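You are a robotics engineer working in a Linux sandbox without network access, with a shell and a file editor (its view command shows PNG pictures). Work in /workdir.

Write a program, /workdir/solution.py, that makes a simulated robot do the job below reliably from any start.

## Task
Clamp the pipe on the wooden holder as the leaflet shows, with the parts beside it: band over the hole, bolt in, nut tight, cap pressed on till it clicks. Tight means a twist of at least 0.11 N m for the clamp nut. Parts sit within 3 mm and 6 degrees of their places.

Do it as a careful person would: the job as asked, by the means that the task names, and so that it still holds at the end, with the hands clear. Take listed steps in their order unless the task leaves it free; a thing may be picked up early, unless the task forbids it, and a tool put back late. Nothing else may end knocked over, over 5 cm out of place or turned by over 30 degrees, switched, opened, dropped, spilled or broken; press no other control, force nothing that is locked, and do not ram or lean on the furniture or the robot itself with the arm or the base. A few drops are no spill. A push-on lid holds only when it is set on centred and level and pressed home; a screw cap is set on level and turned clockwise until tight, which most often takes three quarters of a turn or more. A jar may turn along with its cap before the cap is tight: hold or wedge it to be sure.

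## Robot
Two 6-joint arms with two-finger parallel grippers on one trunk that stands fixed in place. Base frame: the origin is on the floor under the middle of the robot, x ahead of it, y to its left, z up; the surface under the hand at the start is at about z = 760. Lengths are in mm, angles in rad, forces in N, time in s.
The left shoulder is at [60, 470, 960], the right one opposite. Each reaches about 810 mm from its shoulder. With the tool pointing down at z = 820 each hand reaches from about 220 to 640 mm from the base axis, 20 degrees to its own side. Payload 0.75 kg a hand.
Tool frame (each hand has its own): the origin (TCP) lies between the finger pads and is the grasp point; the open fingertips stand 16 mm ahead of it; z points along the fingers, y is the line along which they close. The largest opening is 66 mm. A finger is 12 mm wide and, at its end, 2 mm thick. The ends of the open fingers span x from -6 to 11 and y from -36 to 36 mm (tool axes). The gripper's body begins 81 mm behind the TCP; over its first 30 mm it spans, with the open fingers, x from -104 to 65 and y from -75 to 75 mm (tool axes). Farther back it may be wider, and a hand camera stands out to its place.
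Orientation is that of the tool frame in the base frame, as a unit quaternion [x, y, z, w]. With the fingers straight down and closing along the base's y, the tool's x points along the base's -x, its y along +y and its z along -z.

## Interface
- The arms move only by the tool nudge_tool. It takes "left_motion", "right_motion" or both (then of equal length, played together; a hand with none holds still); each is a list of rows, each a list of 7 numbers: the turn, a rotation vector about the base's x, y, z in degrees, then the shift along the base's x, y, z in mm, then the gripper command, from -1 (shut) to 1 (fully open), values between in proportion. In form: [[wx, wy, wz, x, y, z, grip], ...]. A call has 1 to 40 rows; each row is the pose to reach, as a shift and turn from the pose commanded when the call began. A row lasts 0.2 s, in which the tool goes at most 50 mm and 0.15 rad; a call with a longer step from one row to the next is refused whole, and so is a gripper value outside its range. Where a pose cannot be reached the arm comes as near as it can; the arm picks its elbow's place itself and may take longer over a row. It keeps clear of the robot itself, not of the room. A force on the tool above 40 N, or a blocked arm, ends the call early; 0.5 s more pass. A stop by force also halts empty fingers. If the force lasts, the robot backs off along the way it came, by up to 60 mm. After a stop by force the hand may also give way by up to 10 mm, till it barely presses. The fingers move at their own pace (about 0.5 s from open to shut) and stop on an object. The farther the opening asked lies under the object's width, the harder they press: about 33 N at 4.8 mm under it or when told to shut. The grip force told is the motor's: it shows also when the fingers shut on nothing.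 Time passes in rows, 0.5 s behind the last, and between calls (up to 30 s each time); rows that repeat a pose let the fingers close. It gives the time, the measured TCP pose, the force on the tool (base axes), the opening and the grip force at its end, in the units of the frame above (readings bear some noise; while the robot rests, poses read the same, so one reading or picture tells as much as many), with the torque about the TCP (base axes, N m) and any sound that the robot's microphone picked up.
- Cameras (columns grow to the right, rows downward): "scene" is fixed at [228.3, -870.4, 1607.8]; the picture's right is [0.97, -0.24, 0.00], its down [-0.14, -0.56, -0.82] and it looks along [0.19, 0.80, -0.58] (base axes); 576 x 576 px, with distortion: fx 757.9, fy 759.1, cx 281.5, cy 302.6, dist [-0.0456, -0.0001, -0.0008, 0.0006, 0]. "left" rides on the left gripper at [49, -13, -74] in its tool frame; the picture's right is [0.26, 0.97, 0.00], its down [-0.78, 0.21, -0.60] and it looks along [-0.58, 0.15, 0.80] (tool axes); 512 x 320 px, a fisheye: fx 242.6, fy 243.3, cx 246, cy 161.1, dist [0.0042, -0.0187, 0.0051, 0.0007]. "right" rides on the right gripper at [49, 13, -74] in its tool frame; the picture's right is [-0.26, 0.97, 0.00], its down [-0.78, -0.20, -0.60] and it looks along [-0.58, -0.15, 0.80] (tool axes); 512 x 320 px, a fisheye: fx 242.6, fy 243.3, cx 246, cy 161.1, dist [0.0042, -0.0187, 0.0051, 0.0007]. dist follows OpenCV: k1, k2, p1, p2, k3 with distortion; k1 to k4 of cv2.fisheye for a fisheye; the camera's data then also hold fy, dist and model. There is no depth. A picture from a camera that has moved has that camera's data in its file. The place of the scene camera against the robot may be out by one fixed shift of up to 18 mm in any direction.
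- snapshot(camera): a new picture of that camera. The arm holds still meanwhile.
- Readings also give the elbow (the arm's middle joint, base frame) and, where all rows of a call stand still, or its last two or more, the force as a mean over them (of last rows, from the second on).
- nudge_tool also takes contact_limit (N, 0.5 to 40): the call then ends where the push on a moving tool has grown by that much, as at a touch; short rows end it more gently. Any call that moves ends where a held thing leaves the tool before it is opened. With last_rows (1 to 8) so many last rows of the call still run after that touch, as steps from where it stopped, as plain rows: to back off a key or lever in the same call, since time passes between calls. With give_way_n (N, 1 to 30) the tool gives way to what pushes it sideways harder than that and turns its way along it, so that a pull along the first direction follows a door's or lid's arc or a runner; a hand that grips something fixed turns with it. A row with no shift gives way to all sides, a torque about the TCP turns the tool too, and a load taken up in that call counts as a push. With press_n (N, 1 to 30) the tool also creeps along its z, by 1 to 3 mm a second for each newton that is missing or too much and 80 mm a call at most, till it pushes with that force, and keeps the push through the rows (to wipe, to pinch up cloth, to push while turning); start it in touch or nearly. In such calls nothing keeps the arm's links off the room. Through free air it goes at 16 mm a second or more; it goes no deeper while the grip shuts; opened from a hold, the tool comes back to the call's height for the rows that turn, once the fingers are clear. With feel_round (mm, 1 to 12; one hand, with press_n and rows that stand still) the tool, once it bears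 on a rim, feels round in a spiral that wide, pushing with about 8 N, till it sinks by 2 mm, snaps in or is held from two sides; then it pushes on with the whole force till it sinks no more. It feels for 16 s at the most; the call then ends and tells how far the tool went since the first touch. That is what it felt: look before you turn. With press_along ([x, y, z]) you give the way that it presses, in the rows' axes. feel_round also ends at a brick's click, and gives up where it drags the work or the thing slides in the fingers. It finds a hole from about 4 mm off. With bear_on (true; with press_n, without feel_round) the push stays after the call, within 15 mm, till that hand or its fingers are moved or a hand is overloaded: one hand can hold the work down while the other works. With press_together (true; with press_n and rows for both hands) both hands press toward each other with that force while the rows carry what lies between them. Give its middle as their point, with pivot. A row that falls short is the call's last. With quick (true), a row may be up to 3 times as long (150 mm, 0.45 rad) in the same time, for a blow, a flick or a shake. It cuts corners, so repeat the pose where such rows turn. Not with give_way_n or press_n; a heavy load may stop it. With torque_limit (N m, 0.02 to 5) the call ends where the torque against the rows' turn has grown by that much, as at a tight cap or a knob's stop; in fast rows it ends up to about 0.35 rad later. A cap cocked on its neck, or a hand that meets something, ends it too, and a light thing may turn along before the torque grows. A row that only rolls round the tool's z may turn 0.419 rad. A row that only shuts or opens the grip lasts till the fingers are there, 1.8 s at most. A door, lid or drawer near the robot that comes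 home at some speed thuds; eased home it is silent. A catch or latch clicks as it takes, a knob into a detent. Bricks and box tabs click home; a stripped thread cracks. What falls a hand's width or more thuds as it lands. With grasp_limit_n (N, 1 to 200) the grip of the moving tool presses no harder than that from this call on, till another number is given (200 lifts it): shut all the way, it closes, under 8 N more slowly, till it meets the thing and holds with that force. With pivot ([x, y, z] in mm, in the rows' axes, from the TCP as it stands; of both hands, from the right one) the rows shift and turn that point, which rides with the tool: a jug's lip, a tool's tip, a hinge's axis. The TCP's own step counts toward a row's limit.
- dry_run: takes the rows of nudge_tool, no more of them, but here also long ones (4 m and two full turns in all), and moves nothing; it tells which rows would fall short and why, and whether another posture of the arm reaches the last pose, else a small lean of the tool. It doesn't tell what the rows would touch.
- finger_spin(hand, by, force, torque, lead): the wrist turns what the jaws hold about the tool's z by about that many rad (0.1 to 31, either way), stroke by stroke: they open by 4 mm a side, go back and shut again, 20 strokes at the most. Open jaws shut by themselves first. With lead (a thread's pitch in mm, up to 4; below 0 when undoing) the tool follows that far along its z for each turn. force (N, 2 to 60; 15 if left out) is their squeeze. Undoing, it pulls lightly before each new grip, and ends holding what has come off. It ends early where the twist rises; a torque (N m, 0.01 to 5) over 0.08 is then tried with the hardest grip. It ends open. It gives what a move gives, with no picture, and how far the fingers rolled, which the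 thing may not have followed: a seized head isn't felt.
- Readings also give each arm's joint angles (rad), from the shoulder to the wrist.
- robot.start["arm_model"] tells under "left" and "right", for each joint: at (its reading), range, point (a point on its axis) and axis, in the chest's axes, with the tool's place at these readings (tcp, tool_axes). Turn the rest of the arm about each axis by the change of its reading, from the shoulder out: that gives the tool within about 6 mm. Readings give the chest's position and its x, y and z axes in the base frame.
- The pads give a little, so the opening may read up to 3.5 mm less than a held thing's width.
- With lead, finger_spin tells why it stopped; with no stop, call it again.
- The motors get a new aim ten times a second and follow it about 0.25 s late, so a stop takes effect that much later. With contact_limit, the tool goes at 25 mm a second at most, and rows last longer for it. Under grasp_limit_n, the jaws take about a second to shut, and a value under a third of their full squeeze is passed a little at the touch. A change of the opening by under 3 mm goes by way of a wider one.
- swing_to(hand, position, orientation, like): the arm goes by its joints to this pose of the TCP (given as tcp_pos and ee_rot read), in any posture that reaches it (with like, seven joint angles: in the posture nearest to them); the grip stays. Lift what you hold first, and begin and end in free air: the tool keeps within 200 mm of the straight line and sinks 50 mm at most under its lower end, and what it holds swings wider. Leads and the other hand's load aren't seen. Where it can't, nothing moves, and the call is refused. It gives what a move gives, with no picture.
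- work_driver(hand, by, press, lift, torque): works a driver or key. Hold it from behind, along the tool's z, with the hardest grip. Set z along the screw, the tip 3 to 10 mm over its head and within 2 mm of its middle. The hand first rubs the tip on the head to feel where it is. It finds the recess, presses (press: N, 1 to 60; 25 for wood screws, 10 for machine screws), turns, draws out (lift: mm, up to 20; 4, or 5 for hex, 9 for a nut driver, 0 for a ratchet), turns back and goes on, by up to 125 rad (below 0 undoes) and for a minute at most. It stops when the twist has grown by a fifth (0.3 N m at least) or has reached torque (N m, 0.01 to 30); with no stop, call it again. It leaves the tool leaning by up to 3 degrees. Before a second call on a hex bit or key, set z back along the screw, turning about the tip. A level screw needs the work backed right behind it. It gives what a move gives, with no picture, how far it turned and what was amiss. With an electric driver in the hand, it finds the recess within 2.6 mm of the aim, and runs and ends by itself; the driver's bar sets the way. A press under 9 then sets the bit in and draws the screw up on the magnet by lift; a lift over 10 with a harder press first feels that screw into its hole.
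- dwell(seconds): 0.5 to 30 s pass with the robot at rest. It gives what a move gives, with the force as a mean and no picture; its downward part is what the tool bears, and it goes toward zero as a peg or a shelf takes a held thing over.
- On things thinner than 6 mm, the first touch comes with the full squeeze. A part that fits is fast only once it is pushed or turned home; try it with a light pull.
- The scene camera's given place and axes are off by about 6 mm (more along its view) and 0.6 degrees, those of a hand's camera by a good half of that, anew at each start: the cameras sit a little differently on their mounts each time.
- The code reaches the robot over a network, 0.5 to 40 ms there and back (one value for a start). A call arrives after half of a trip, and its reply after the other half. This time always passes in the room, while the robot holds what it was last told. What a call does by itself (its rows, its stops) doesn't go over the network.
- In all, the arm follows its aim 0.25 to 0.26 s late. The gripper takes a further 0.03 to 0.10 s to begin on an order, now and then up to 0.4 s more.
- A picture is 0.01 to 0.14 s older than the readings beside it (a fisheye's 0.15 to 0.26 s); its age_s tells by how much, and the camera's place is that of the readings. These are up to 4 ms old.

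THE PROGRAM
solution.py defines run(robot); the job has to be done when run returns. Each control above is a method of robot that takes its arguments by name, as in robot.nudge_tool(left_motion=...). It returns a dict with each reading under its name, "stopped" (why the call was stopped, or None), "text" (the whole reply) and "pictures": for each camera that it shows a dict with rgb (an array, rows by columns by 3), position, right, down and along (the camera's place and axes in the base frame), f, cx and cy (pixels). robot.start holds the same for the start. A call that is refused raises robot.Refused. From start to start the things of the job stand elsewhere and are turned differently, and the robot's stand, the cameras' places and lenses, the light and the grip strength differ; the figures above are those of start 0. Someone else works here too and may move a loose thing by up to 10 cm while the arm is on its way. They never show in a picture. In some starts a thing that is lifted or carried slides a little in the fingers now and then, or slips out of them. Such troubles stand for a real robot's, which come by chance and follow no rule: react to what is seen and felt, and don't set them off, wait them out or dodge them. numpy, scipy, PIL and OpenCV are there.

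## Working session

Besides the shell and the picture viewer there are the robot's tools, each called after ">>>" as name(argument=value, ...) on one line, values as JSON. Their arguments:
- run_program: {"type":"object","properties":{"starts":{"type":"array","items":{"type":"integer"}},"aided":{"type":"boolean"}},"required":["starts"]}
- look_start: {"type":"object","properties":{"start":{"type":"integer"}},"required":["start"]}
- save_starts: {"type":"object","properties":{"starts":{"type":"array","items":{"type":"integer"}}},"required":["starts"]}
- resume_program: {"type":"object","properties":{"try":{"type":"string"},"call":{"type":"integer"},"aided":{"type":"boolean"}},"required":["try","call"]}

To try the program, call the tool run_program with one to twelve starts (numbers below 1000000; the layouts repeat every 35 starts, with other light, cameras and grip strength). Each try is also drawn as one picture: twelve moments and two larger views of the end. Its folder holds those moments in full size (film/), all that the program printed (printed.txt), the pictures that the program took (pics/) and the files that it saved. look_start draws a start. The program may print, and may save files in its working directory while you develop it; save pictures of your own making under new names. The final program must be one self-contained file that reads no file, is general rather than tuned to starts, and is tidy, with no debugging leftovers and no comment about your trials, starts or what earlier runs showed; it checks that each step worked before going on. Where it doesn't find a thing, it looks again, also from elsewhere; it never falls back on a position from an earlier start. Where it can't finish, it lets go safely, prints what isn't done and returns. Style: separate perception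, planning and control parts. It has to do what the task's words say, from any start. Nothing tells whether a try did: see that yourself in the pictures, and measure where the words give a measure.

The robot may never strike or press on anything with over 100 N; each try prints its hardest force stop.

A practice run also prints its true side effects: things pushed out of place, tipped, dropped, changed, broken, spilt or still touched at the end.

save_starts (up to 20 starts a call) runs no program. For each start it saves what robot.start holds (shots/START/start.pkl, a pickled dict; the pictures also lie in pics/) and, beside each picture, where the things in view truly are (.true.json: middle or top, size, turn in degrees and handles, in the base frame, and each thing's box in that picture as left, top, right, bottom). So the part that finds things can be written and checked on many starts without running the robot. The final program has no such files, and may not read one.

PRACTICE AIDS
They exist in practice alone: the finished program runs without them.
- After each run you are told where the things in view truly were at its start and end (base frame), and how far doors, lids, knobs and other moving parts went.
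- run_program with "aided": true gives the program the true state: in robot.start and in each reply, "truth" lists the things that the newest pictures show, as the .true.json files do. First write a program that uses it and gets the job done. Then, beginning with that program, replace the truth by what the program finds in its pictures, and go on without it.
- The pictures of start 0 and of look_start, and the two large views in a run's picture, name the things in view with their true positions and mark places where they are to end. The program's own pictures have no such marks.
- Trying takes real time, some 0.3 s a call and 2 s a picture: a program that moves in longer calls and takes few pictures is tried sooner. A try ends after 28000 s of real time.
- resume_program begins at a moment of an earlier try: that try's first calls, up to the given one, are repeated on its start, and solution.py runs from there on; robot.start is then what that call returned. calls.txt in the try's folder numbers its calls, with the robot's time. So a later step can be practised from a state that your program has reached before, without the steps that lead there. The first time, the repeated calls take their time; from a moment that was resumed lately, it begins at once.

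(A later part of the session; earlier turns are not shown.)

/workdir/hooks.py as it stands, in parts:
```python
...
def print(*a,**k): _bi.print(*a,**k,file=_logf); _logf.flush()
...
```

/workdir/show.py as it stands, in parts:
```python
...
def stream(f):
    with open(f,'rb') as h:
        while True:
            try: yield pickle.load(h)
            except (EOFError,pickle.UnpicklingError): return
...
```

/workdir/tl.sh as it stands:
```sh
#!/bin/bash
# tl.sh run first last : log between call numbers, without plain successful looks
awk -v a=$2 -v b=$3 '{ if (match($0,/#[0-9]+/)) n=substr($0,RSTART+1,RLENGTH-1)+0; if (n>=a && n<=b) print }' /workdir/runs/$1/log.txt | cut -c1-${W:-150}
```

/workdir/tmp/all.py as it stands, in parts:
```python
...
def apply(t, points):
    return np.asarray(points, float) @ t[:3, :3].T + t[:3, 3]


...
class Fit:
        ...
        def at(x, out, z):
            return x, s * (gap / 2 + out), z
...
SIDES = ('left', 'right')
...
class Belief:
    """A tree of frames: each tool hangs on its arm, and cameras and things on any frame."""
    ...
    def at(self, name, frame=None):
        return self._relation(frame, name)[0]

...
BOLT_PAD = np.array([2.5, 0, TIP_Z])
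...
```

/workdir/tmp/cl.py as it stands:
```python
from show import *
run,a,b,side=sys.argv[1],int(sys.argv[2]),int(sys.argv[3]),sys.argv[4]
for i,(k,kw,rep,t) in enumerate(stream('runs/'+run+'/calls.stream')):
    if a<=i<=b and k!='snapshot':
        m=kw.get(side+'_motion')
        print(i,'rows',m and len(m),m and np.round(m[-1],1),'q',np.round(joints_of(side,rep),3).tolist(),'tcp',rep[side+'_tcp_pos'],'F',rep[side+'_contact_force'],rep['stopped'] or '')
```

```bash
cd /workdir && ./py tmp/cl.py 024_start12 137 148 left; RAW=1 SC=1 COLS=3 ./py show.py runs/024_start12 138,141,151; ls runs/024_start12; sed -n 140,148p runs/024_start12/calls.txt | cut -c1-200
```

```text
137 rows 5 [  0.7   0.5   1.1   7.    3.4 -44.9   0.1] q [-1.108, 0.923, 0.85, 0.04, 1.239, -0.311] tcp [332.4, -59.1, 835.8] F [0.4, -2.2, 3.0] 
139 rows 3 [ -0.    0.1   0.    1.5  -1.  -16.    0.1] q [-1.107, 0.951, 0.85, 0.04, 1.211, -0.311] tcp [333.5, -60.3, 819.6] F [1.4, -2.8, 2.8] 
140 rows 1 [-1.2 -0.7 -0.7 -1.6 -6.  12.  -0.3] q [-1.107, 0.951, 0.853, 0.042, 1.206, -0.311] tcp [334.1, -60.6, 819.0] F [3.3, -5.7, -0.1] 
142 rows 4 [  1.    0.4   1.4   0.1   2.5 -18.1  -0.3] q [-1.107, 0.963, 0.853, 0.047, 1.196, -0.332] tcp [334.7, -60.4, 811.3] F [-2.4, 4.1, 2.0] 
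143 rows 1 [-0.7 -0.4  0.1  0.7 -1.6  9.7 -0.3] q [-1.107, 0.963, 0.853, 0.047, 1.199, -0.337] tcp [334.6, -59.6, 811.1] F [0.5, -0.8, -1.7] 
144 rows 1 [-0.1  0.  -0.   0.1 -0.2 -0.1 -0.3] q [-1.107, 0.963, 0.853, 0.047, 1.203, -0.337] tcp [334.4, -59.2, 811.2] F [-3.2, 6.3, -2.3] 
145 rows 1 [ 0.2  0.1 -0.  -0.6  1.4 -3.7 -0.3] q [-1.107, 0.963, 0.857, 0.047, 1.19, -0.337] tcp [335.1, -60.2, 810.6] F [4.5, -9.3, 0.1] 
146 rows 3 [-0.4 -0.2 -0.1  1.2 -1.9  3.1 -1. ] q [-1.107, 0.96, 0.857, 0.045, 1.194, -0.337] tcp [334.2, -60.0, 812.3] F [-5.5, 9.5, -1.2] 
147 rows 2 [-0.1  0.1 -0.  -0.6 -0.2  1.7 -0.3] q [-1.107, 0.96, 0.857, 0.045, 1.192, -0.337] tcp [334.4, -60.4, 812.5] F [-3.2, 4.7, -0.6] 
148 rows 7 [-1.1 -0.4 -0.4 -3.7  0.5 56.5 -0.3] q [-1.107, 0.892, 0.834, 0.042, 1.281, -0.332] tcp [333.5, -57.2, 857.2] F [1.0, -0.9, -4.2] 
calls.stream
calls.txt
film
film.png
log.txt
pics
pics.stream
printed.txt
solution.py
140 275.6 s nudge_tool
141 275.7 s snapshot
142 277.2 s nudge_tool
143 277.9 s nudge_tool
144 278.6 s nudge_tool
145 279.4 s nudge_tool
146 280.5 s nudge_tool
147 281.4 s nudge_tool
148 283.4 s nudge_tool
```

View /workdir/tmp/a.png

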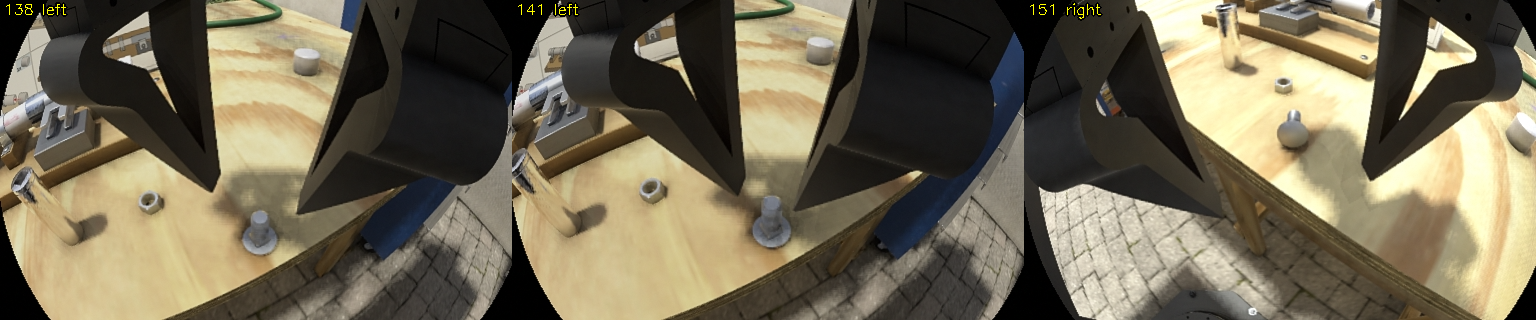

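```bash
cd /workdir && cat > tmp/y3.py <<'E'
from show import *
import glob,collections
for d in sorted(glob.glob('runs/02[1234]_start*')):
    out=[];lastb=None
    for x in stream(d+'/pics.stream'):
        if x['kind']=='pic':
            pic=x
        elif x['name']=='bolt':
            b=Belief();b.__dict__.update(x['after']);b.cov=np.zeros((6*len(b.slots),)*2)
            s=b.parents['bolt']
            if s in SIDES and 'lift' in pic['where']:
                a=Belief();a.__dict__.update(pic['before'])
                out.append('%.1f>%.1f'%(apply(a.at(s,'bolt'),BOLT_PAD)[2],apply(b.at(s,'bolt'),BOLT_PAD)[2]))
            if s in SIDES and 'shove_band' in pic['where'] and 'watch_band' in pic['where']: lastb=apply(b.at(s,'bolt'),BOLT_PAD)[2]
    print(d[5:],out,lastb and round(lastb,1),end=' | ')
E
./py tmp/y3.py; W=170 ./tl.sh 024_start22 102 470 | grep -vE "holder|band ok" | cut -c1-120 | head -90
```

```text
021_start11 ['25.1>25.8'] 25.0 | 021_start14 ['25.0>25.4'] 26.0 | 021_start18 ['25.1>25.3'] 24.7 | 021_start2 ['25.1>26.1'] 25.7 | 021_start25 ['25.9>26.3'] 24.8 | 021_start4 ['25.8>26.1'] 24.3 | 022_start11 ['24.1>24.4'] 23.2 | 022_start12 ['25.0>25.4', '24.5>24.5', '24.8>25.0'] 25.4 | 022_start2 ['25.9>26.6'] 25.6 | 022_start25 ['24.0>24.5'] 23.9 | 022_start34 ['24.6>25.0'] 23.1 | 022_start5 ['24.9>25.3'] 25.9 | 023_start11 ['24.3>24.6'] 25.9 | 023_start12 ['25.1>25.6', '25.2>25.5'] 25.8 | 023_start2 ['25.0>25.7'] 25.5 | 023_start25 ['25.7>26.0'] 25.1 | 023_start5 ['25.5>25.8'] 26.3 | 023_start6 ['25.4>25.9'] 25.7 | 024_start1 ['25.5>25.7'] 25.3 | 024_start12 ['24.6>25.0'] None | 024_start2 ['25.2>25.2'] 24.8 | 024_start22 ['24.6>25.2', '15.8>17.4', '23.9>24.1'] 25.3 | 024_start7 ['24.4>24.2'] 23.6 | 024_start8 ['24.8>24.7'] 22.9 | FIT_BOLT  #102 t284
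INSPECT bolt #102 t284
  #105 r bolt ok 0.52 n69 d1.9/29 (-132.6 -189.1 0.3) t0 y-33 E(0.7 -0.4 0.3) T t0 y55
  #107 r bolt ok 0.54 n68 d0.5/0 (-132.4 -188.9 0.3) t0 y-33 E(0.9 -0.2 0.3) T t0 y55
  #109 r bolt ok 0.50 n69 d1.0/0 (-132.1 -189.1 0.3) t0 y-33 E(1.2 -0.4 0.3) T t0 y55
  #109 plan bolt ('left', 1, False)
PICK left bolt #109 t304
  #113 l bolt ok 0.40 n68 d0.7/0 (-132.1 -189.2 0.3) t0 y-33 E(1.3 -0.4 0.3) T t0 y55
  #115 l bolt ok 0.38 n68 d1.1/0 (-132.1 -188.9 0.3) t0 y-33 E(1.2 -0.2 0.3) T t0 y55
  #118 l bolt ok 0.37 n68 d0.7/0 (-132.1 -188.8 0.3) t0 y-33 E(1.2 -0.1 0.3) T t0 y55
  #119 settle l True n1 q2 0.85 (-0.7 1.3 0.4)(0.7 0.1 -0.2) F(-4 7 -1)
  #120 step l (0.5 -0.1 2.6)(0.3 -0.2 -0.2) F(-1 2 2) tip(-129.6 -190.2 28.7)
  #121 settle l True n1 q2 0.86 (-1.2 0.4 0.6)(0.2 0.1 0.0) F(7 -8 -1)
  #122 set_gap l 7.6 f 32.6
  #124 l bolt ok 0.41 n34 d0.9/3 (-131.8 -187.9 35.7) t3 y-33 E(1.8 -0.0 -0.3) T t1 y48 slip(0 1 -1 1 -2 0)
  #125 nudge_tool: stopped in row 12 (left hand): the held thing left the tool; the commanded pose is now the measured o
Setback: the bolt slipped out of the fingers.
FREE_HANDS  #125 t334
TAKE_STOCK bolt #127 t340
  #130 l bolt ok 0.23 n58 d0.5/1 (-40.7 2.1 38.0) t1 y-0 E(83.6 156.9 45.0) T t103 y166
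  #132 l bolt NO 0.13 n56 d0.0/0 (-40.8 2.3 38.0) t0 y0 E(83.5 157.0 45.0) T t103 y166
  #134 l bolt NO 0.11 n50 d0.0/0 (-36.8 1.4 38.0) t0 y0 E(87.5 156.1 45.0) T t103 y166
  #134 review {'band': np.True_, 'bolt': np.False_}
FIT_BOLT  #134 t357
SEARCH  #134 t357
  #144 find bolt 0.44 ('(-112 -145 11)', 'T', '(-124 -155 8)') n5
  #148 find bolt 0.48 ('(-112 -147 11)', 'T', '(-124 -155 8)') n7
  #170 find bolt 0.40 ('(-212 -130 1)', 'T', '(-124 -155 8)') n8
  #188 find bolt 0.47 ('(-111 -148 11)', 'T', '(-124 -155 8)') n15
INSPECT bolt #188 t545
  #190 l bolt ok 0.37 n73 d1.9/1 (-110.7 -145.7 10.7) t101 y-148 E(1.1 1.2 -0.3) T t103 y166
  #192 l bolt ok 0.30 n67 d0.8/0 (-110.3 -146.0 10.6) t102 y-148 E(1.5 1.0 -0.3) T t103 y166
  #194 l bolt ok 0.36 n64 d0.3/0 (-110.3 -146.1 10.6) t102 y-148 E(1.5 0.8 -0.4) T t103 y166
SEARCH  #194 t560
  #209 find bolt 0.43 ('(-111 -149 11)', 'T', '(-124 -155 8)') n6
  #214 find bolt 0.46 ('(-112 -148 11)', 'T', '(-124 -155 8)') n8
  #236 find bolt 0.49 ('(-112 -146 11)', 'T', '(-124 -155 8)') n8
  #262 find bolt 0.47 ('(-112 -146 11)', 'T', '(-124 -155 8)') n18
  #298 find bolt 0.47 ('(-112 -145 11)', 'T', '(-124 -155 8)') n32
INSPECT bolt #298 t877
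  #300 l bolt ok 0.38 n72 d0.9/1 (-111.2 -145.2 11.1) t101 y-147 E(0.7 1.6 0.2) T t103 y166
  #302 l bolt NO 0.27 n67 d0.0/0 (-111.2 -145.2 11.1) t101 y-147 E(0.7 1.6 0.2) T t103 y166
SEARCH  #302 t891
  #315 find bolt 0.47 ('(-112 -148 11)', 'T', '(-124 -155 8)') n5
  #324 find bolt 0.53 ('(-111 -149 11)', 'T', '(-124 -155 8)') n8
INSPECT bolt #324 t980
  #326 l bolt ok 0.32 n68 d2.1/0 (-110.9 -146.6 11.3) t101 y-150 E(0.7 0.7 0.3) T t103 y166
  #328 l bolt NO 0.28 n67 d0.0/0 (-110.9 -146.6 11.3) t101 y-150 E(0.7 0.7 0.3) T t103 y166
SEARCH  #328 t991
  #341 find bolt 0.44 ('(-112 -148 11)', 'T', '(-124 -155 8)') n5
  #350 find bolt 0.54 ('(-111 -149 11)', 'T', '(-124 -155 8)') n8
INSPECT bolt #350 t1087
  #352 l bolt ok 0.33 n72 d2.5/1 (-111.4 -146.6 11.2) t101 y-148 E(0.4 0.4 0.3) T t103 y166
  #354 l bolt ok 0.29 n67 d0.6/0 (-111.2 -146.5 11.2) t101 y-148 E(0.6 0.4 0.3) T t103 y166
  #356 l bolt ok 0.36 n64 d0.5/0 (-111.1 -146.4 11.2) t101 y-148 E(0.8 0.5 0.2) T t103 y166
SEARCH  #356 t1104
  #369 find bolt 0.44 ('(-111 -149 11)', 'T', '(-124 -155 8)') n6
  #376 find bolt 0.44 ('(-111 -149 11)', 'T', '(-124 -155 8)') n9
  #400 find bolt 0.44 ('(-200 -206 11)', 'T', '(-124 -155 8)') n8
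  #425 find bolt 0.45 ('(-112 -146 11)', 'T', '(-124 -155 8)') n17
  #448 find bolt 0.46 ('(105 -357 11)', 'T', '(-124 -155 8)') n26
Setback: the bolt was not found.
FREE_HANDS  #448 t1431
TAKE_STOCK bolt #449 t1440
  #455 review {'band': np.True_}
FIT_BOLT  #455 t1455
INSPECT bolt #455 t1455
  #458 r bolt NO 0.20 n60 d0.0/0 (105.3 -357.4 11.3) t102 y57 E(237.7 -190.5 0.3) T t103 y166
SEARCH  #458 t1467
  #468 find bolt 0.44 ('(106 -357 11)', 'T', '(-124 -155 8)') n5
```

```bash
cd /workdir && ls && wc -l src/*.py
```

```text
__pycache__
build.py
dev.py
holder_true.json
hooks.py
leaflet_true.json
lib0.py
lint.py
mont.py
pics
py
runs
shots
show.py
sm.sh
solution.py
src
start0
tl.sh
tmp
vis0.py
x1.py
x2.py
x3.py
x4.py
x5.py
x6.py
x7.py
x8.py
    95 src/a_geometry.py
   394 src/b_fit.py
   172 src/c_models.py
    66 src/d_kinematics.py
   114 src/e_belief.py
   217 src/f_eyes.py
   136 src/g_search.py
   155 src/h_plan.py
   205 src/i_grasp.py
   248 src/k_control.py
   126 src/m_handling.py
   160 src/m_scout.py
   148 src/m_spanner.py
   460 src/n_job.py
  2696 total
```

```bash
cd /workdir && cat src/a_*.py src/b_*.py
```

```text
"""Clamp the pipe on the wooden holder: band over the hole, bolt in, nut tight, cap on.

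The program has five parts: geometry, perception, planning, control and the job itself.
Lengths are in mm and angles in rad unless a name says degrees; poses are 4 x 4 matrices.
"""
import itertools

import cv2
import numpy as np
from scipy.spatial import ConvexHull
from scipy.spatial.transform import Rotation

# ======================================================================================
# Geometry
# ======================================================================================

X, Y, Z = np.eye(3)
DEG = np.pi / 180


def unit(v):
    v = np.asarray(v, float)
    return v / (np.linalg.norm(v, axis=-1, keepdims=True) + 1e-12)


def turn(rotvec):
    return cv2.Rodrigues(np.asarray(rotvec, float))[0]


def rotvec_of(rot):
    return Rotation.from_matrix(rot).as_rotvec()


def pose(pos=(0, 0, 0), rot=None):
    t = np.eye(4)
    t[:3, 3] = pos
    if rot is not None:
        t[:3, :3] = rot
    return t


def spin(axis, angle):
    return pose(rot=turn(np.asarray(axis, float) * angle))


def inverse(t):
    return pose(-t[:3, :3].T @ t[:3, 3], t[:3, :3].T)


def apply(t, points):
    return np.asarray(points, float) @ t[:3, :3].T + t[:3, 3]


def twist_pose(d):
    """The pose of a small motion given as (shift, rotation vector)."""
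    return pose(d[:3], turn(d[3:]))


def twist_of(t):
    return np.r_[t[:3, 3], rotvec_of(t[:3, :3])]


def skew(v):
    return np.array([[0, -v[2], v[1]], [v[2], 0, -v[0]], [-v[1], v[0], 0]])


def adjoint(t):
    """Carries a small motion from the frame t into the frame that t is given in."""
    rot = t[:3, :3]
    return np.block([[rot, skew(t[:3, 3]) @ rot], [np.zeros((3, 3)), rot]])


def spread(shift, degrees):
    """Covariance of a pose from its standard deviations in mm and degrees."""
    return np.diag(np.r_[np.ones(3) * shift, np.ones(3) * DEG * degrees] ** 2)


def carried(t, cov):
    a = adjoint(t)
    return a @ cov @ a.T


def wrap(angle, period=2 * np.pi):
    return (angle + period / 2) % period - period / 2


def yaw_of(t):
    return np.arctan2(t[1, 0] - t[0, 1], t[0, 0] + t[1, 1])


def slerp(a, b, s):
    """The pose at the share s of the straight way from a to b."""
    rot = turn(s * rotvec_of(b[:3, :3] @ a[:3, :3].T)) @ a[:3, :3]
    return pose(a[:3, 3] + s * (b[:3, 3] - a[:3, 3]), rot)


# ======================================================================================
# Perception: solids, pictures, and the fit of a solid's edges to a picture
# ======================================================================================

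PLAIN, PALE, DARK = 0, 1, 2   # an edge's inner side: anything, greyer than wood, darker


def along_line(a, b, step):
    n = max(1, int(round(np.linalg.norm(b - a) / step)))
    return a + np.outer((np.arange(n) + 0.5) / n, b - a), np.tile(unit(b - a), (n, 1))


class Hull:
    """A convex solid round some points, which only hides other things."""

    weight = 0

    def __init__(self, points):
        planes = np.unique(ConvexHull(points).equations.round(4), axis=0)
        self.normals, self.offsets = planes[:, :3], -planes[:, 3]

    def hides(self, points, eye, margin):
        start = points @ self.normals.T - self.offsets - margin
        rate = (eye - points) @ self.normals.T
        at = -start / np.where(np.abs(rate) < 1e-9, 1e-9, rate)
        enter = np.where(rate < 0, at, 0).max(1)
        leave = np.where(rate >= 0, at, 1).min(1)
        return np.maximum(enter, 0) < np.minimum(leave, 1)


class Prism(Hull):
    """A convex outline in x, y drawn out from z0 to z1, and set at a pose."""

    def __init__(self, outline, z0, z1, at=None, kind=PLAIN, step=4.0, weight=1.0, skip=()):
        self.at = np.eye(4) if at is None else at
        self.kind, self.weight = kind, weight
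        outline = np.asarray(outline, float)
        n = len(outline)
        low, high = (apply(self.at, np.c_[outline, np.full(n, z)]) for z in (z0, z1))
        up = self.at[:3, 2]
        sides = unit(np.cross(np.roll(low, -1, 0) - low, up))
        self.normals = np.vstack([sides, -up, up])
        self.offsets = np.einsum('ij,ij->i', self.normals, np.vstack([low, low[0], high[0]]))
        self.lines = []
        for i in range(n):
            j = (i + 1) % n
            for a, b, faces in ((low[i], low[j], (i, n)), (high[i], high[j], (i, n + 1)),
                                (low[j], high[j], (i, j))):
                if not set(faces) & set(skip):
                    self.lines.append((along_line(a, b, step), faces))

    def edges(self, eye):
        facing = self.normals @ eye > self.offsets
        for (points, tangents), (f, g) in self.lines:
            if facing[f] or facing[g]:
                outward = np.tile(unit(self.normals[f] + self.normals[g]), (len(points), 1))
                outline = facing[f] != facing[g]
                yield points, tangents, outward, self.kind if outline else PLAIN, \
                    self.weight * (1.0 if outline else 0.6)


def box(x, y, z, **style):
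    return Prism([(x[0], y[0]), (x[1], y[0]), (x[1], y[1]), (x[0], y[1])], *z, **style)


class Cylinder:
    """A round solid along the z of a pose; rims tells which of its two ends show as edges."""

    def __init__(self, radius, z0, z1, at=None, kind=PLAIN, step=4.0, weight=1.0,
                 rims=(True, True), sides=True):
        self.at = np.eye(4) if at is None else at
        self.radius, self.ends, self.rims, self.sides = radius, (z0, z1), rims, sides
        self.kind, self.step, self.weight = kind, step, weight

    def edges(self, eye):
        rot, r = self.at[:3, :3], self.radius
        e = apply(inverse(self.at), eye)
        towards, far = np.arctan2(e[1], e[0]), np.hypot(e[0], e[1])
        half = np.arccos(min(1.0, r / far))
        if self.sides and far > r:
            for a in (towards - half, towards + half):
                out = np.array([np.cos(a), np.sin(a), 0])
                points, tangents = along_line(r * out + self.ends[0] * Z,
                                              r * out + self.ends[1] * Z, self.step)
                yield apply(self.at, points), tangents @ rot.T, \
                    np.tile(rot @ out, (len(points), 1)), self.kind, self.weight
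        a = np.linspace(0, 2 * np.pi, max(12, int(2 * np.pi * r / self.step)), endpoint=False)
        out = np.c_[np.cos(a), np.sin(a), 0 * a]
        near = np.abs(wrap(a - towards)) < half
        for z, sign, shown in zip(self.ends, (-1, 1), self.rims):
            facing = sign * (e[2] - z) > 0
            groups = ((~near, True), (near, False)) if facing else ((near, True),)
            for chosen, outline in groups if shown else ():
                o = out[chosen]
                yield apply(self.at, r * o + z * Z), np.cross(Z, o) @ rot.T, \
                    unit(o + sign * Z) @ rot.T, self.kind if outline else PLAIN, \
                    self.weight * (1.0 if outline else 0.6)

    def hides(self, points, eye, margin):
        back = inverse(self.at)
        p = apply(back, points)
        d = apply(back, eye) - p
        a = (d[:, :2] ** 2).sum(1) + 1e-9
        b = (p[:, :2] * d[:, :2]).sum(1)
        root = b * b - a * ((p[:, :2] ** 2).sum(1) - (self.radius + margin) ** 2)
        s = np.sqrt(np.maximum(root, 0))
        dz = np.where(np.abs(d[:, 2]) < 1e-9, 1e-9, d[:, 2])
        t0, t1 = (self.ends[0] - margin - p[:, 2]) / dz, (self.ends[1] + margin - p[:, 2]) / dz
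        enter = np.maximum.reduce([(-b - s) / a, np.minimum(t0, t1), 0 * a])
        leave = np.minimum.reduce([(-b + s) / a, np.maximum(t0, t1), 1 + 0 * a])
        return (root > 0) & (enter < leave)


class Stroke:
    """Edges that hide nothing: lines through corners, with the inner side on their left."""

    def __init__(self, corners, normal, kind=PLAIN, step=2.0, weight=1.0):
        corners, self.normal = np.asarray(corners, float), np.asarray(normal, float)
        parts = [along_line(a, b, step) for a, b in zip(corners, corners[1:])]
        self.points, self.tangents = (np.vstack(p) for p in zip(*parts))
        self.kind, self.weight = kind, weight

    def edges(self, eye):
        yield self.points, self.tangents, np.cross(self.tangents, self.normal), \
            self.kind, self.weight

    def hides(self, points, eye, margin):
        return np.zeros(len(points), bool)


class Edges:
    """The edge points of some solids that an eye sees; others are (pose, solids) in the way."""

    def __init__(self, solids, eye, others=()):
        found = [e for s in solids if s.weight for e in s.edges(eye) if len(e[0])]
        self.points, self.tangents, self.outward = (
            np.vstack([e[i] for e in found]) for i in range(3))
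        self.kinds, self.weights = (
            np.concatenate([np.full(len(e[0]), e[i]) for e in found]) for i in (3, 4))
        hidden = np.zeros(len(self.points), bool)
        for solid in solids:
            hidden |= solid.hides(self.points, eye, -0.25)
        for at, things in others:
            back = inverse(at)
            points, other_eye = apply(back, self.points), apply(back, eye)
            for solid in things:
                hidden |= solid.hides(points, other_eye, -0.8)
        self.keep(~hidden)

    def keep(self, chosen):
        for name in ('points', 'tangents', 'outward', 'kinds', 'weights'):
            setattr(self, name, getattr(self, name)[chosen])


class Picture:
    """A camera's picture with its lens, its colour features and the pixels that can be used."""

    DIRECTIONS = 16

    def __init__(self, data):
        self.rgb = np.asarray(data['rgb'])
        self.focal = np.array([data['f'], data.get('fy', data['f'])])
        self.centre = np.array([data['cx'], data['cy']])
        self.dist = np.asarray(data.get('dist', np.zeros(5)), float)
        self.fisheye = data.get('model') == 'fisheye'
        axes = np.array([data['right'], data['down'], data['along']], float).T
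        self.told = pose(data['position'], Rotation.from_matrix(axes).as_matrix())
        smooth = cv2.GaussianBlur(self.rgb.astype(np.float32), (0, 0), 0.6)
        r, g, b = cv2.split(smooth)
        self.light = np.sqrt((r + g + b) / 765 + 0.01)
        self.grey = (b - (r + g) / 2) / (b + (r + g) / 2 + 30)
        self.features = cv2.merge([self.light, 1.3 * self.grey, (r - g) / (r + g + 30)])
        rows, cols = np.indices(r.shape)
        self.usable = np.ones(r.shape, np.uint8)
        if self.fisheye:
            self.usable[np.hypot(cols - self.centre[0], rows - self.centre[1]) > 256] = 0
        self.usable[[0, 1, -2, -1]] = 0
        self.usable[:, [0, 1, -2, -1]] = 0
        self._maps = {}

    def project(self, p):
        k = self.dist
        if self.fisheye:
            r = np.hypot(p[..., 0], p[..., 1]) + 1e-9
            t = np.arctan2(r, p[..., 2])
            s = t * t
            scale = t * (1 + s * (k[0] + s * (k[1] + s * (k[2] + s * k[3])))) / r
        else:
            depth = np.maximum(p[..., 2], 1e-3)
            s = np.minimum((p[..., 0] ** 2 + p[..., 1] ** 2) / depth ** 2, 1.0)
            scale = (1 + s * (k[0] + s * k[1])) / depth
        return self.centre + self.focal * p[..., :2] * scale[..., None]

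    def index(self, pixels):
        h, w = self.usable.shape
        return np.clip(pixels[..., 1] + 0.5, 0, h - 1).astype(np.int32), \
            np.clip(pixels[..., 0] + 0.5, 0, w - 1).astype(np.int32)

    def shows(self, pixels):
        return self.usable[self.index(pixels)] > 0

    def sample(self, image, pixels):
        grid = np.atleast_3d(pixels.astype(np.float32).T).T if pixels.ndim < 3 else \
            pixels.astype(np.float32)
        found = cv2.remap(image, grid.reshape(-1, pixels.shape[-2], 2), None, cv2.INTER_LINEAR,
                          borderMode=cv2.BORDER_REPLICATE)
        return found.reshape(pixels.shape[:-1] + image.shape[2:])

    def forget_maps(self):
        self._maps.clear()

    def edge_maps(self, kind, reach):
        """How much each pixel looks like an edge of this kind, for each outward direction."""
        if (kind, reach) in self._maps:
            return self._maps[kind, reach]
        maps = np.empty((self.DIRECTIONS,) + self.usable.shape, np.uint8)
        if reach:
            square = np.ones((2 * reach + 1,) * 2, np.uint8)
            for i, m in enumerate(self.edge_maps(kind, 0)):
                maps[i] = cv2.blur(cv2.dilate(m, square), (reach // 2 * 2 + 3,) * 2)
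        else:
            gx, gy = ([cv2.Sobel(f, -1, *d, scale=0.25) for f in cv2.split(self.features)]
                      for d in ((1, 0), (0, 1)))
            xx, xy, yy = (sum(p * q for p, q in zip(u, v)) for u, v in ((gx, gx), (gx, gy), (gy, gy)))
            half = self.DIRECTIONS // 2
            ways = [(float(np.cos(a)), float(np.sin(a))) for a in np.arange(half) * np.pi / half]
            sizes = [cv2.sqrt(np.abs(c * c * xx + 2 * c * s * xy + s * s * yy)) for c, s in ways]
            for i, (c, s) in enumerate(ways):
                light, grey = c * gx[0] + s * gy[0], c * gx[1] + s * gy[1]
                across = 0.9 * sizes[(i + half // 2) % half]
                for j, sign in ((i, 1), (i + half, -1)):
                    g = np.maximum(contrast(sizes[i], sign * light, sign * grey, kind) - across, 0)
                    maps[j] = cv2.divide(g, g + 0.06, scale=255, dtype=cv2.CV_8U) * self.usable
        self._maps[kind, reach] = maps
        return maps


def contrast(size, lighter, greyer, kind):
    """How well a change of the features from inside to outside suits an edge's kind."""
    if kind == PALE:
        return np.maximum(0.6 * size - 0.9 * greyer, 0)
    if kind == DARK:
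        return size * (lighter > 0)
    return size


class Fit:
    """Where a thing stands in a camera's frame, and how well the picture bears that out."""

    def __init__(self, at, info, pull, support, count):
        self.at, self.info, self.pull = at, info, pull
        self.support, self.count = support, count
        self.merit = (support - 0.2) * count ** 0.5


def linearise(picture, edges, at):
    """Pixels, outward pixel normals, and how the pixels move with the thing's own motion."""
    rot = at[:3, :3]
    p = apply(at, edges.points)
    pixels = picture.project(p)
    by_shift = np.stack([(picture.project(p + 0.05 * axis) - pixels) / 0.05 for axis in rot.T], -1)
    by_turn = np.cross(edges.points[:, None], by_shift)
    tangent = np.einsum('nij,nj->ni', by_shift, edges.tangents)
    normals = unit(tangent[:, ::-1] * (1, -1))
    outward = np.einsum('nij,nj,ni->n', by_shift, edges.outward, normals)
    return pixels, normals * np.where(outward < 0, -1, 1)[:, None], \
        np.concatenate([by_shift, by_turn], -1)


def edge_scores(picture, edges, pixels, normals, reach):
    """The mean edge response for each of many placings of the same edge points."""
    bins = np.round(np.arctan2(normals[..., 1], normals[..., 0]) / (2 * np.pi)
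                    * picture.DIRECTIONS).astype(int) % picture.DIRECTIONS
    rows, cols = picture.index(pixels)
    flat = rows * picture.usable.shape[1] + cols
    response = np.zeros(flat.shape, np.float32)
    for kind in np.unique(edges.kinds):
        i = edges.kinds == kind
        response[:, i] = picture.edge_maps(kind, reach).take(
            flat[:, i] + bins[i] * picture.usable.size)
    response[picture.usable.take(flat) == 0] = 50 + 6 * reach
    return response @ edges.weights / edges.weights.sum() / 255


def search(picture, solids, at, cov, others=(), tries=2500, keep=3):
    """The few (score, pose) within the given uncertainty that best suit the picture's edges."""
    edges = Edges(solids, inverse(at)[:3, 3], others)
    if len(edges.points) < 4:
        return [(0.0, at)]
    rng = np.random.default_rng(0)
    edges.keep(rng.permutation(len(edges.points))[:160])
    pixels, normals, motion = linearise(picture, edges, at)
    root = np.linalg.cholesky(cov + 1e-12 * np.eye(6))
    motion = (motion @ root).reshape(-1, 6)
    size = np.sqrt((motion ** 2).sum() / len(pixels))
    guesses = 1.2 * rng.standard_normal((tries, 6))
    guesses[0] = 0
    _, gains, axes = np.linalg.svd(motion / np.sqrt(len(pixels)), full_matrices=False)
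    for reach in [r for r in (6, 3) if r < size / 2] + [1, 1]:
        moved = np.float32(pixels + (guesses @ motion.T).reshape(len(guesses), -1, 2))
        scores = edge_scores(picture, edges, moved, normals, reach) - 0.004 * (guesses ** 2).sum(1)
        order = np.argsort(-scores)[:40]
        best = guesses[order]
        width = np.minimum(0.5, 0.6 * reach / gains)
        guesses = np.vstack([best, np.repeat(best, 30, 0)
                             + (rng.standard_normal((1200, 6)) * width) @ axes])
    chosen = []
    for score, guess in zip(scores[order], best):
        if all(np.linalg.norm(gains * (axes @ (guess - c))) > 2.5 for _, c in chosen):
            chosen.append((score, guess))
    return [(score, at @ twist_pose(root @ c)) for score, c in chosen[:keep]]


def edge_candidates(picture, edges, pixels, normals, reach):
    """Offsets along each normal at which the picture has an edge, and their strengths."""
    steps = np.arange(-reach - 1, reach + 1.01, 0.5)
    line = pixels[:, None] + steps[:, None] * normals[:, None]
    side = (normals[:, ::-1] * (1, -1))[:, None]
    profile = sum(picture.sample(picture.features, line + s * side) for s in (-1, 0, 1)) / 3
    change = profile[:, 3:] - profile[:, :-3]
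    strength = np.zeros(change.shape[:2])
    for kind in np.unique(edges.kinds):
        c = change[edges.kinds == kind]
        strength[edges.kinds == kind] = contrast(np.linalg.norm(c, axis=-1), c[..., 0], c[..., 1], kind)
    before, here, after = strength[:, :-2], strength[:, 1:-1], strength[:, 2:]
    peak = (here >= before) & (here > after) & (here > 0.012)
    offsets = steps[2:-3] + 0.25 + 0.25 * (after - before) / np.maximum(
        2 * here - before - after, 1e-6) * peak
    return offsets, peak * here / (here + 0.05)


def refine(picture, solids, at, prior, cov, others=()):
    """Robust least squares of the edge offsets, starting from at and held by the prior."""
    weight_of_prior = np.linalg.inv(cov + 1e-12 * np.eye(6))
    fit = Fit(prior, np.zeros((6, 6)), np.zeros(6), 0.0, 0)
    for widths in ((2.5, 2.0, 1.5), (1.2, 1.0, 0.8), (0.7, 0.7, 0.7)):
        edges = Edges(solids, inverse(at)[:3, 3], others)
        edges.keep(picture.shows(picture.project(apply(at, edges.points))))
        if len(edges.points) < 6:
            return fit
        pixels, normals, motion = linearise(picture, edges, at)
        rate = np.einsum('ni,nij->nj', normals, motion)
        offsets, strength = edge_candidates(picture, edges, pixels, normals, 5)
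        away = twist_of(inverse(prior) @ at)
        step, each = np.zeros(6), np.arange(len(pixels))
        for width in widths:
            miss = offsets - (rate @ step)[:, None]
            belief = strength / (1 + (miss / (1.6 * width)) ** 2) ** 2
            best = belief.argmax(1)
            weights = belief[each, best] * edges.weights / 0.8
            info = rate.T @ (rate * weights[:, None])
            pull = rate.T @ (weights * offsets[each, best])
            step = np.linalg.solve(info + weight_of_prior, pull - weight_of_prior @ away)
        at = at @ twist_pose(step)
        support = belief[each, best] @ edges.weights / edges.weights.sum()
        fit = Fit(at, info, pull - info @ step, support, len(pixels))
    return fit


def locate(picture, solids, prior, cov, others=(), **how):
    """The best fit of the solids near a prior pose; cov is in the thing's own frame."""
    weight_of_prior = np.linalg.inv(cov + 1e-12 * np.eye(6))

    def merit(fit):
        away = twist_of(inverse(prior) @ fit.at)
        return fit.merit - 0.03 * away @ weight_of_prior @ away

    return max((refine(picture, solids, at, prior, cov, others)
                for _, at in search(picture, solids, prior, cov, others, **how)), key=merit)


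def scan(picture, solids, at, shifts, others=()):
    """How well the solids suit a picture at a pose moved by each of some shifts."""
    edges = Edges(solids, inverse(at)[:3, 3], others)
    if len(edges.points) < 4:
        return np.zeros(len(shifts))
    pixels = np.float32(picture.project(apply(at, edges.points) + shifts[:, None]))
    scores = edge_scores(picture, edges, pixels, linearise(picture, edges, at)[1], 1)
    return (scores - 0.35) * edges.weights.sum() ** 0.5


def seen_from(at, others):
    """The (pose, solids) of other things, carried into the frame of a thing at this pose."""
    return [(inverse(at) @ place, solids) for place, solids in others]


def best_fits(picture, solids, guesses, cov, others=(), keep=2):
    """Fits from the most promising of many guessed poses, best first; others as the camera has them."""
    found = sorted((search(picture, solids, at, cov, seen_from(at, others), 1500, 1)[0] for at in guesses),
                   key=lambda f: -f[0])
    fits = [locate(picture, solids, at, cov / 16 + spread(0.5, 0.5), seen_from(at, others), tries=500, keep=1)
            for _, at in found[:keep]]
    return sorted(fits, key=lambda fit: -fit.merit)
```

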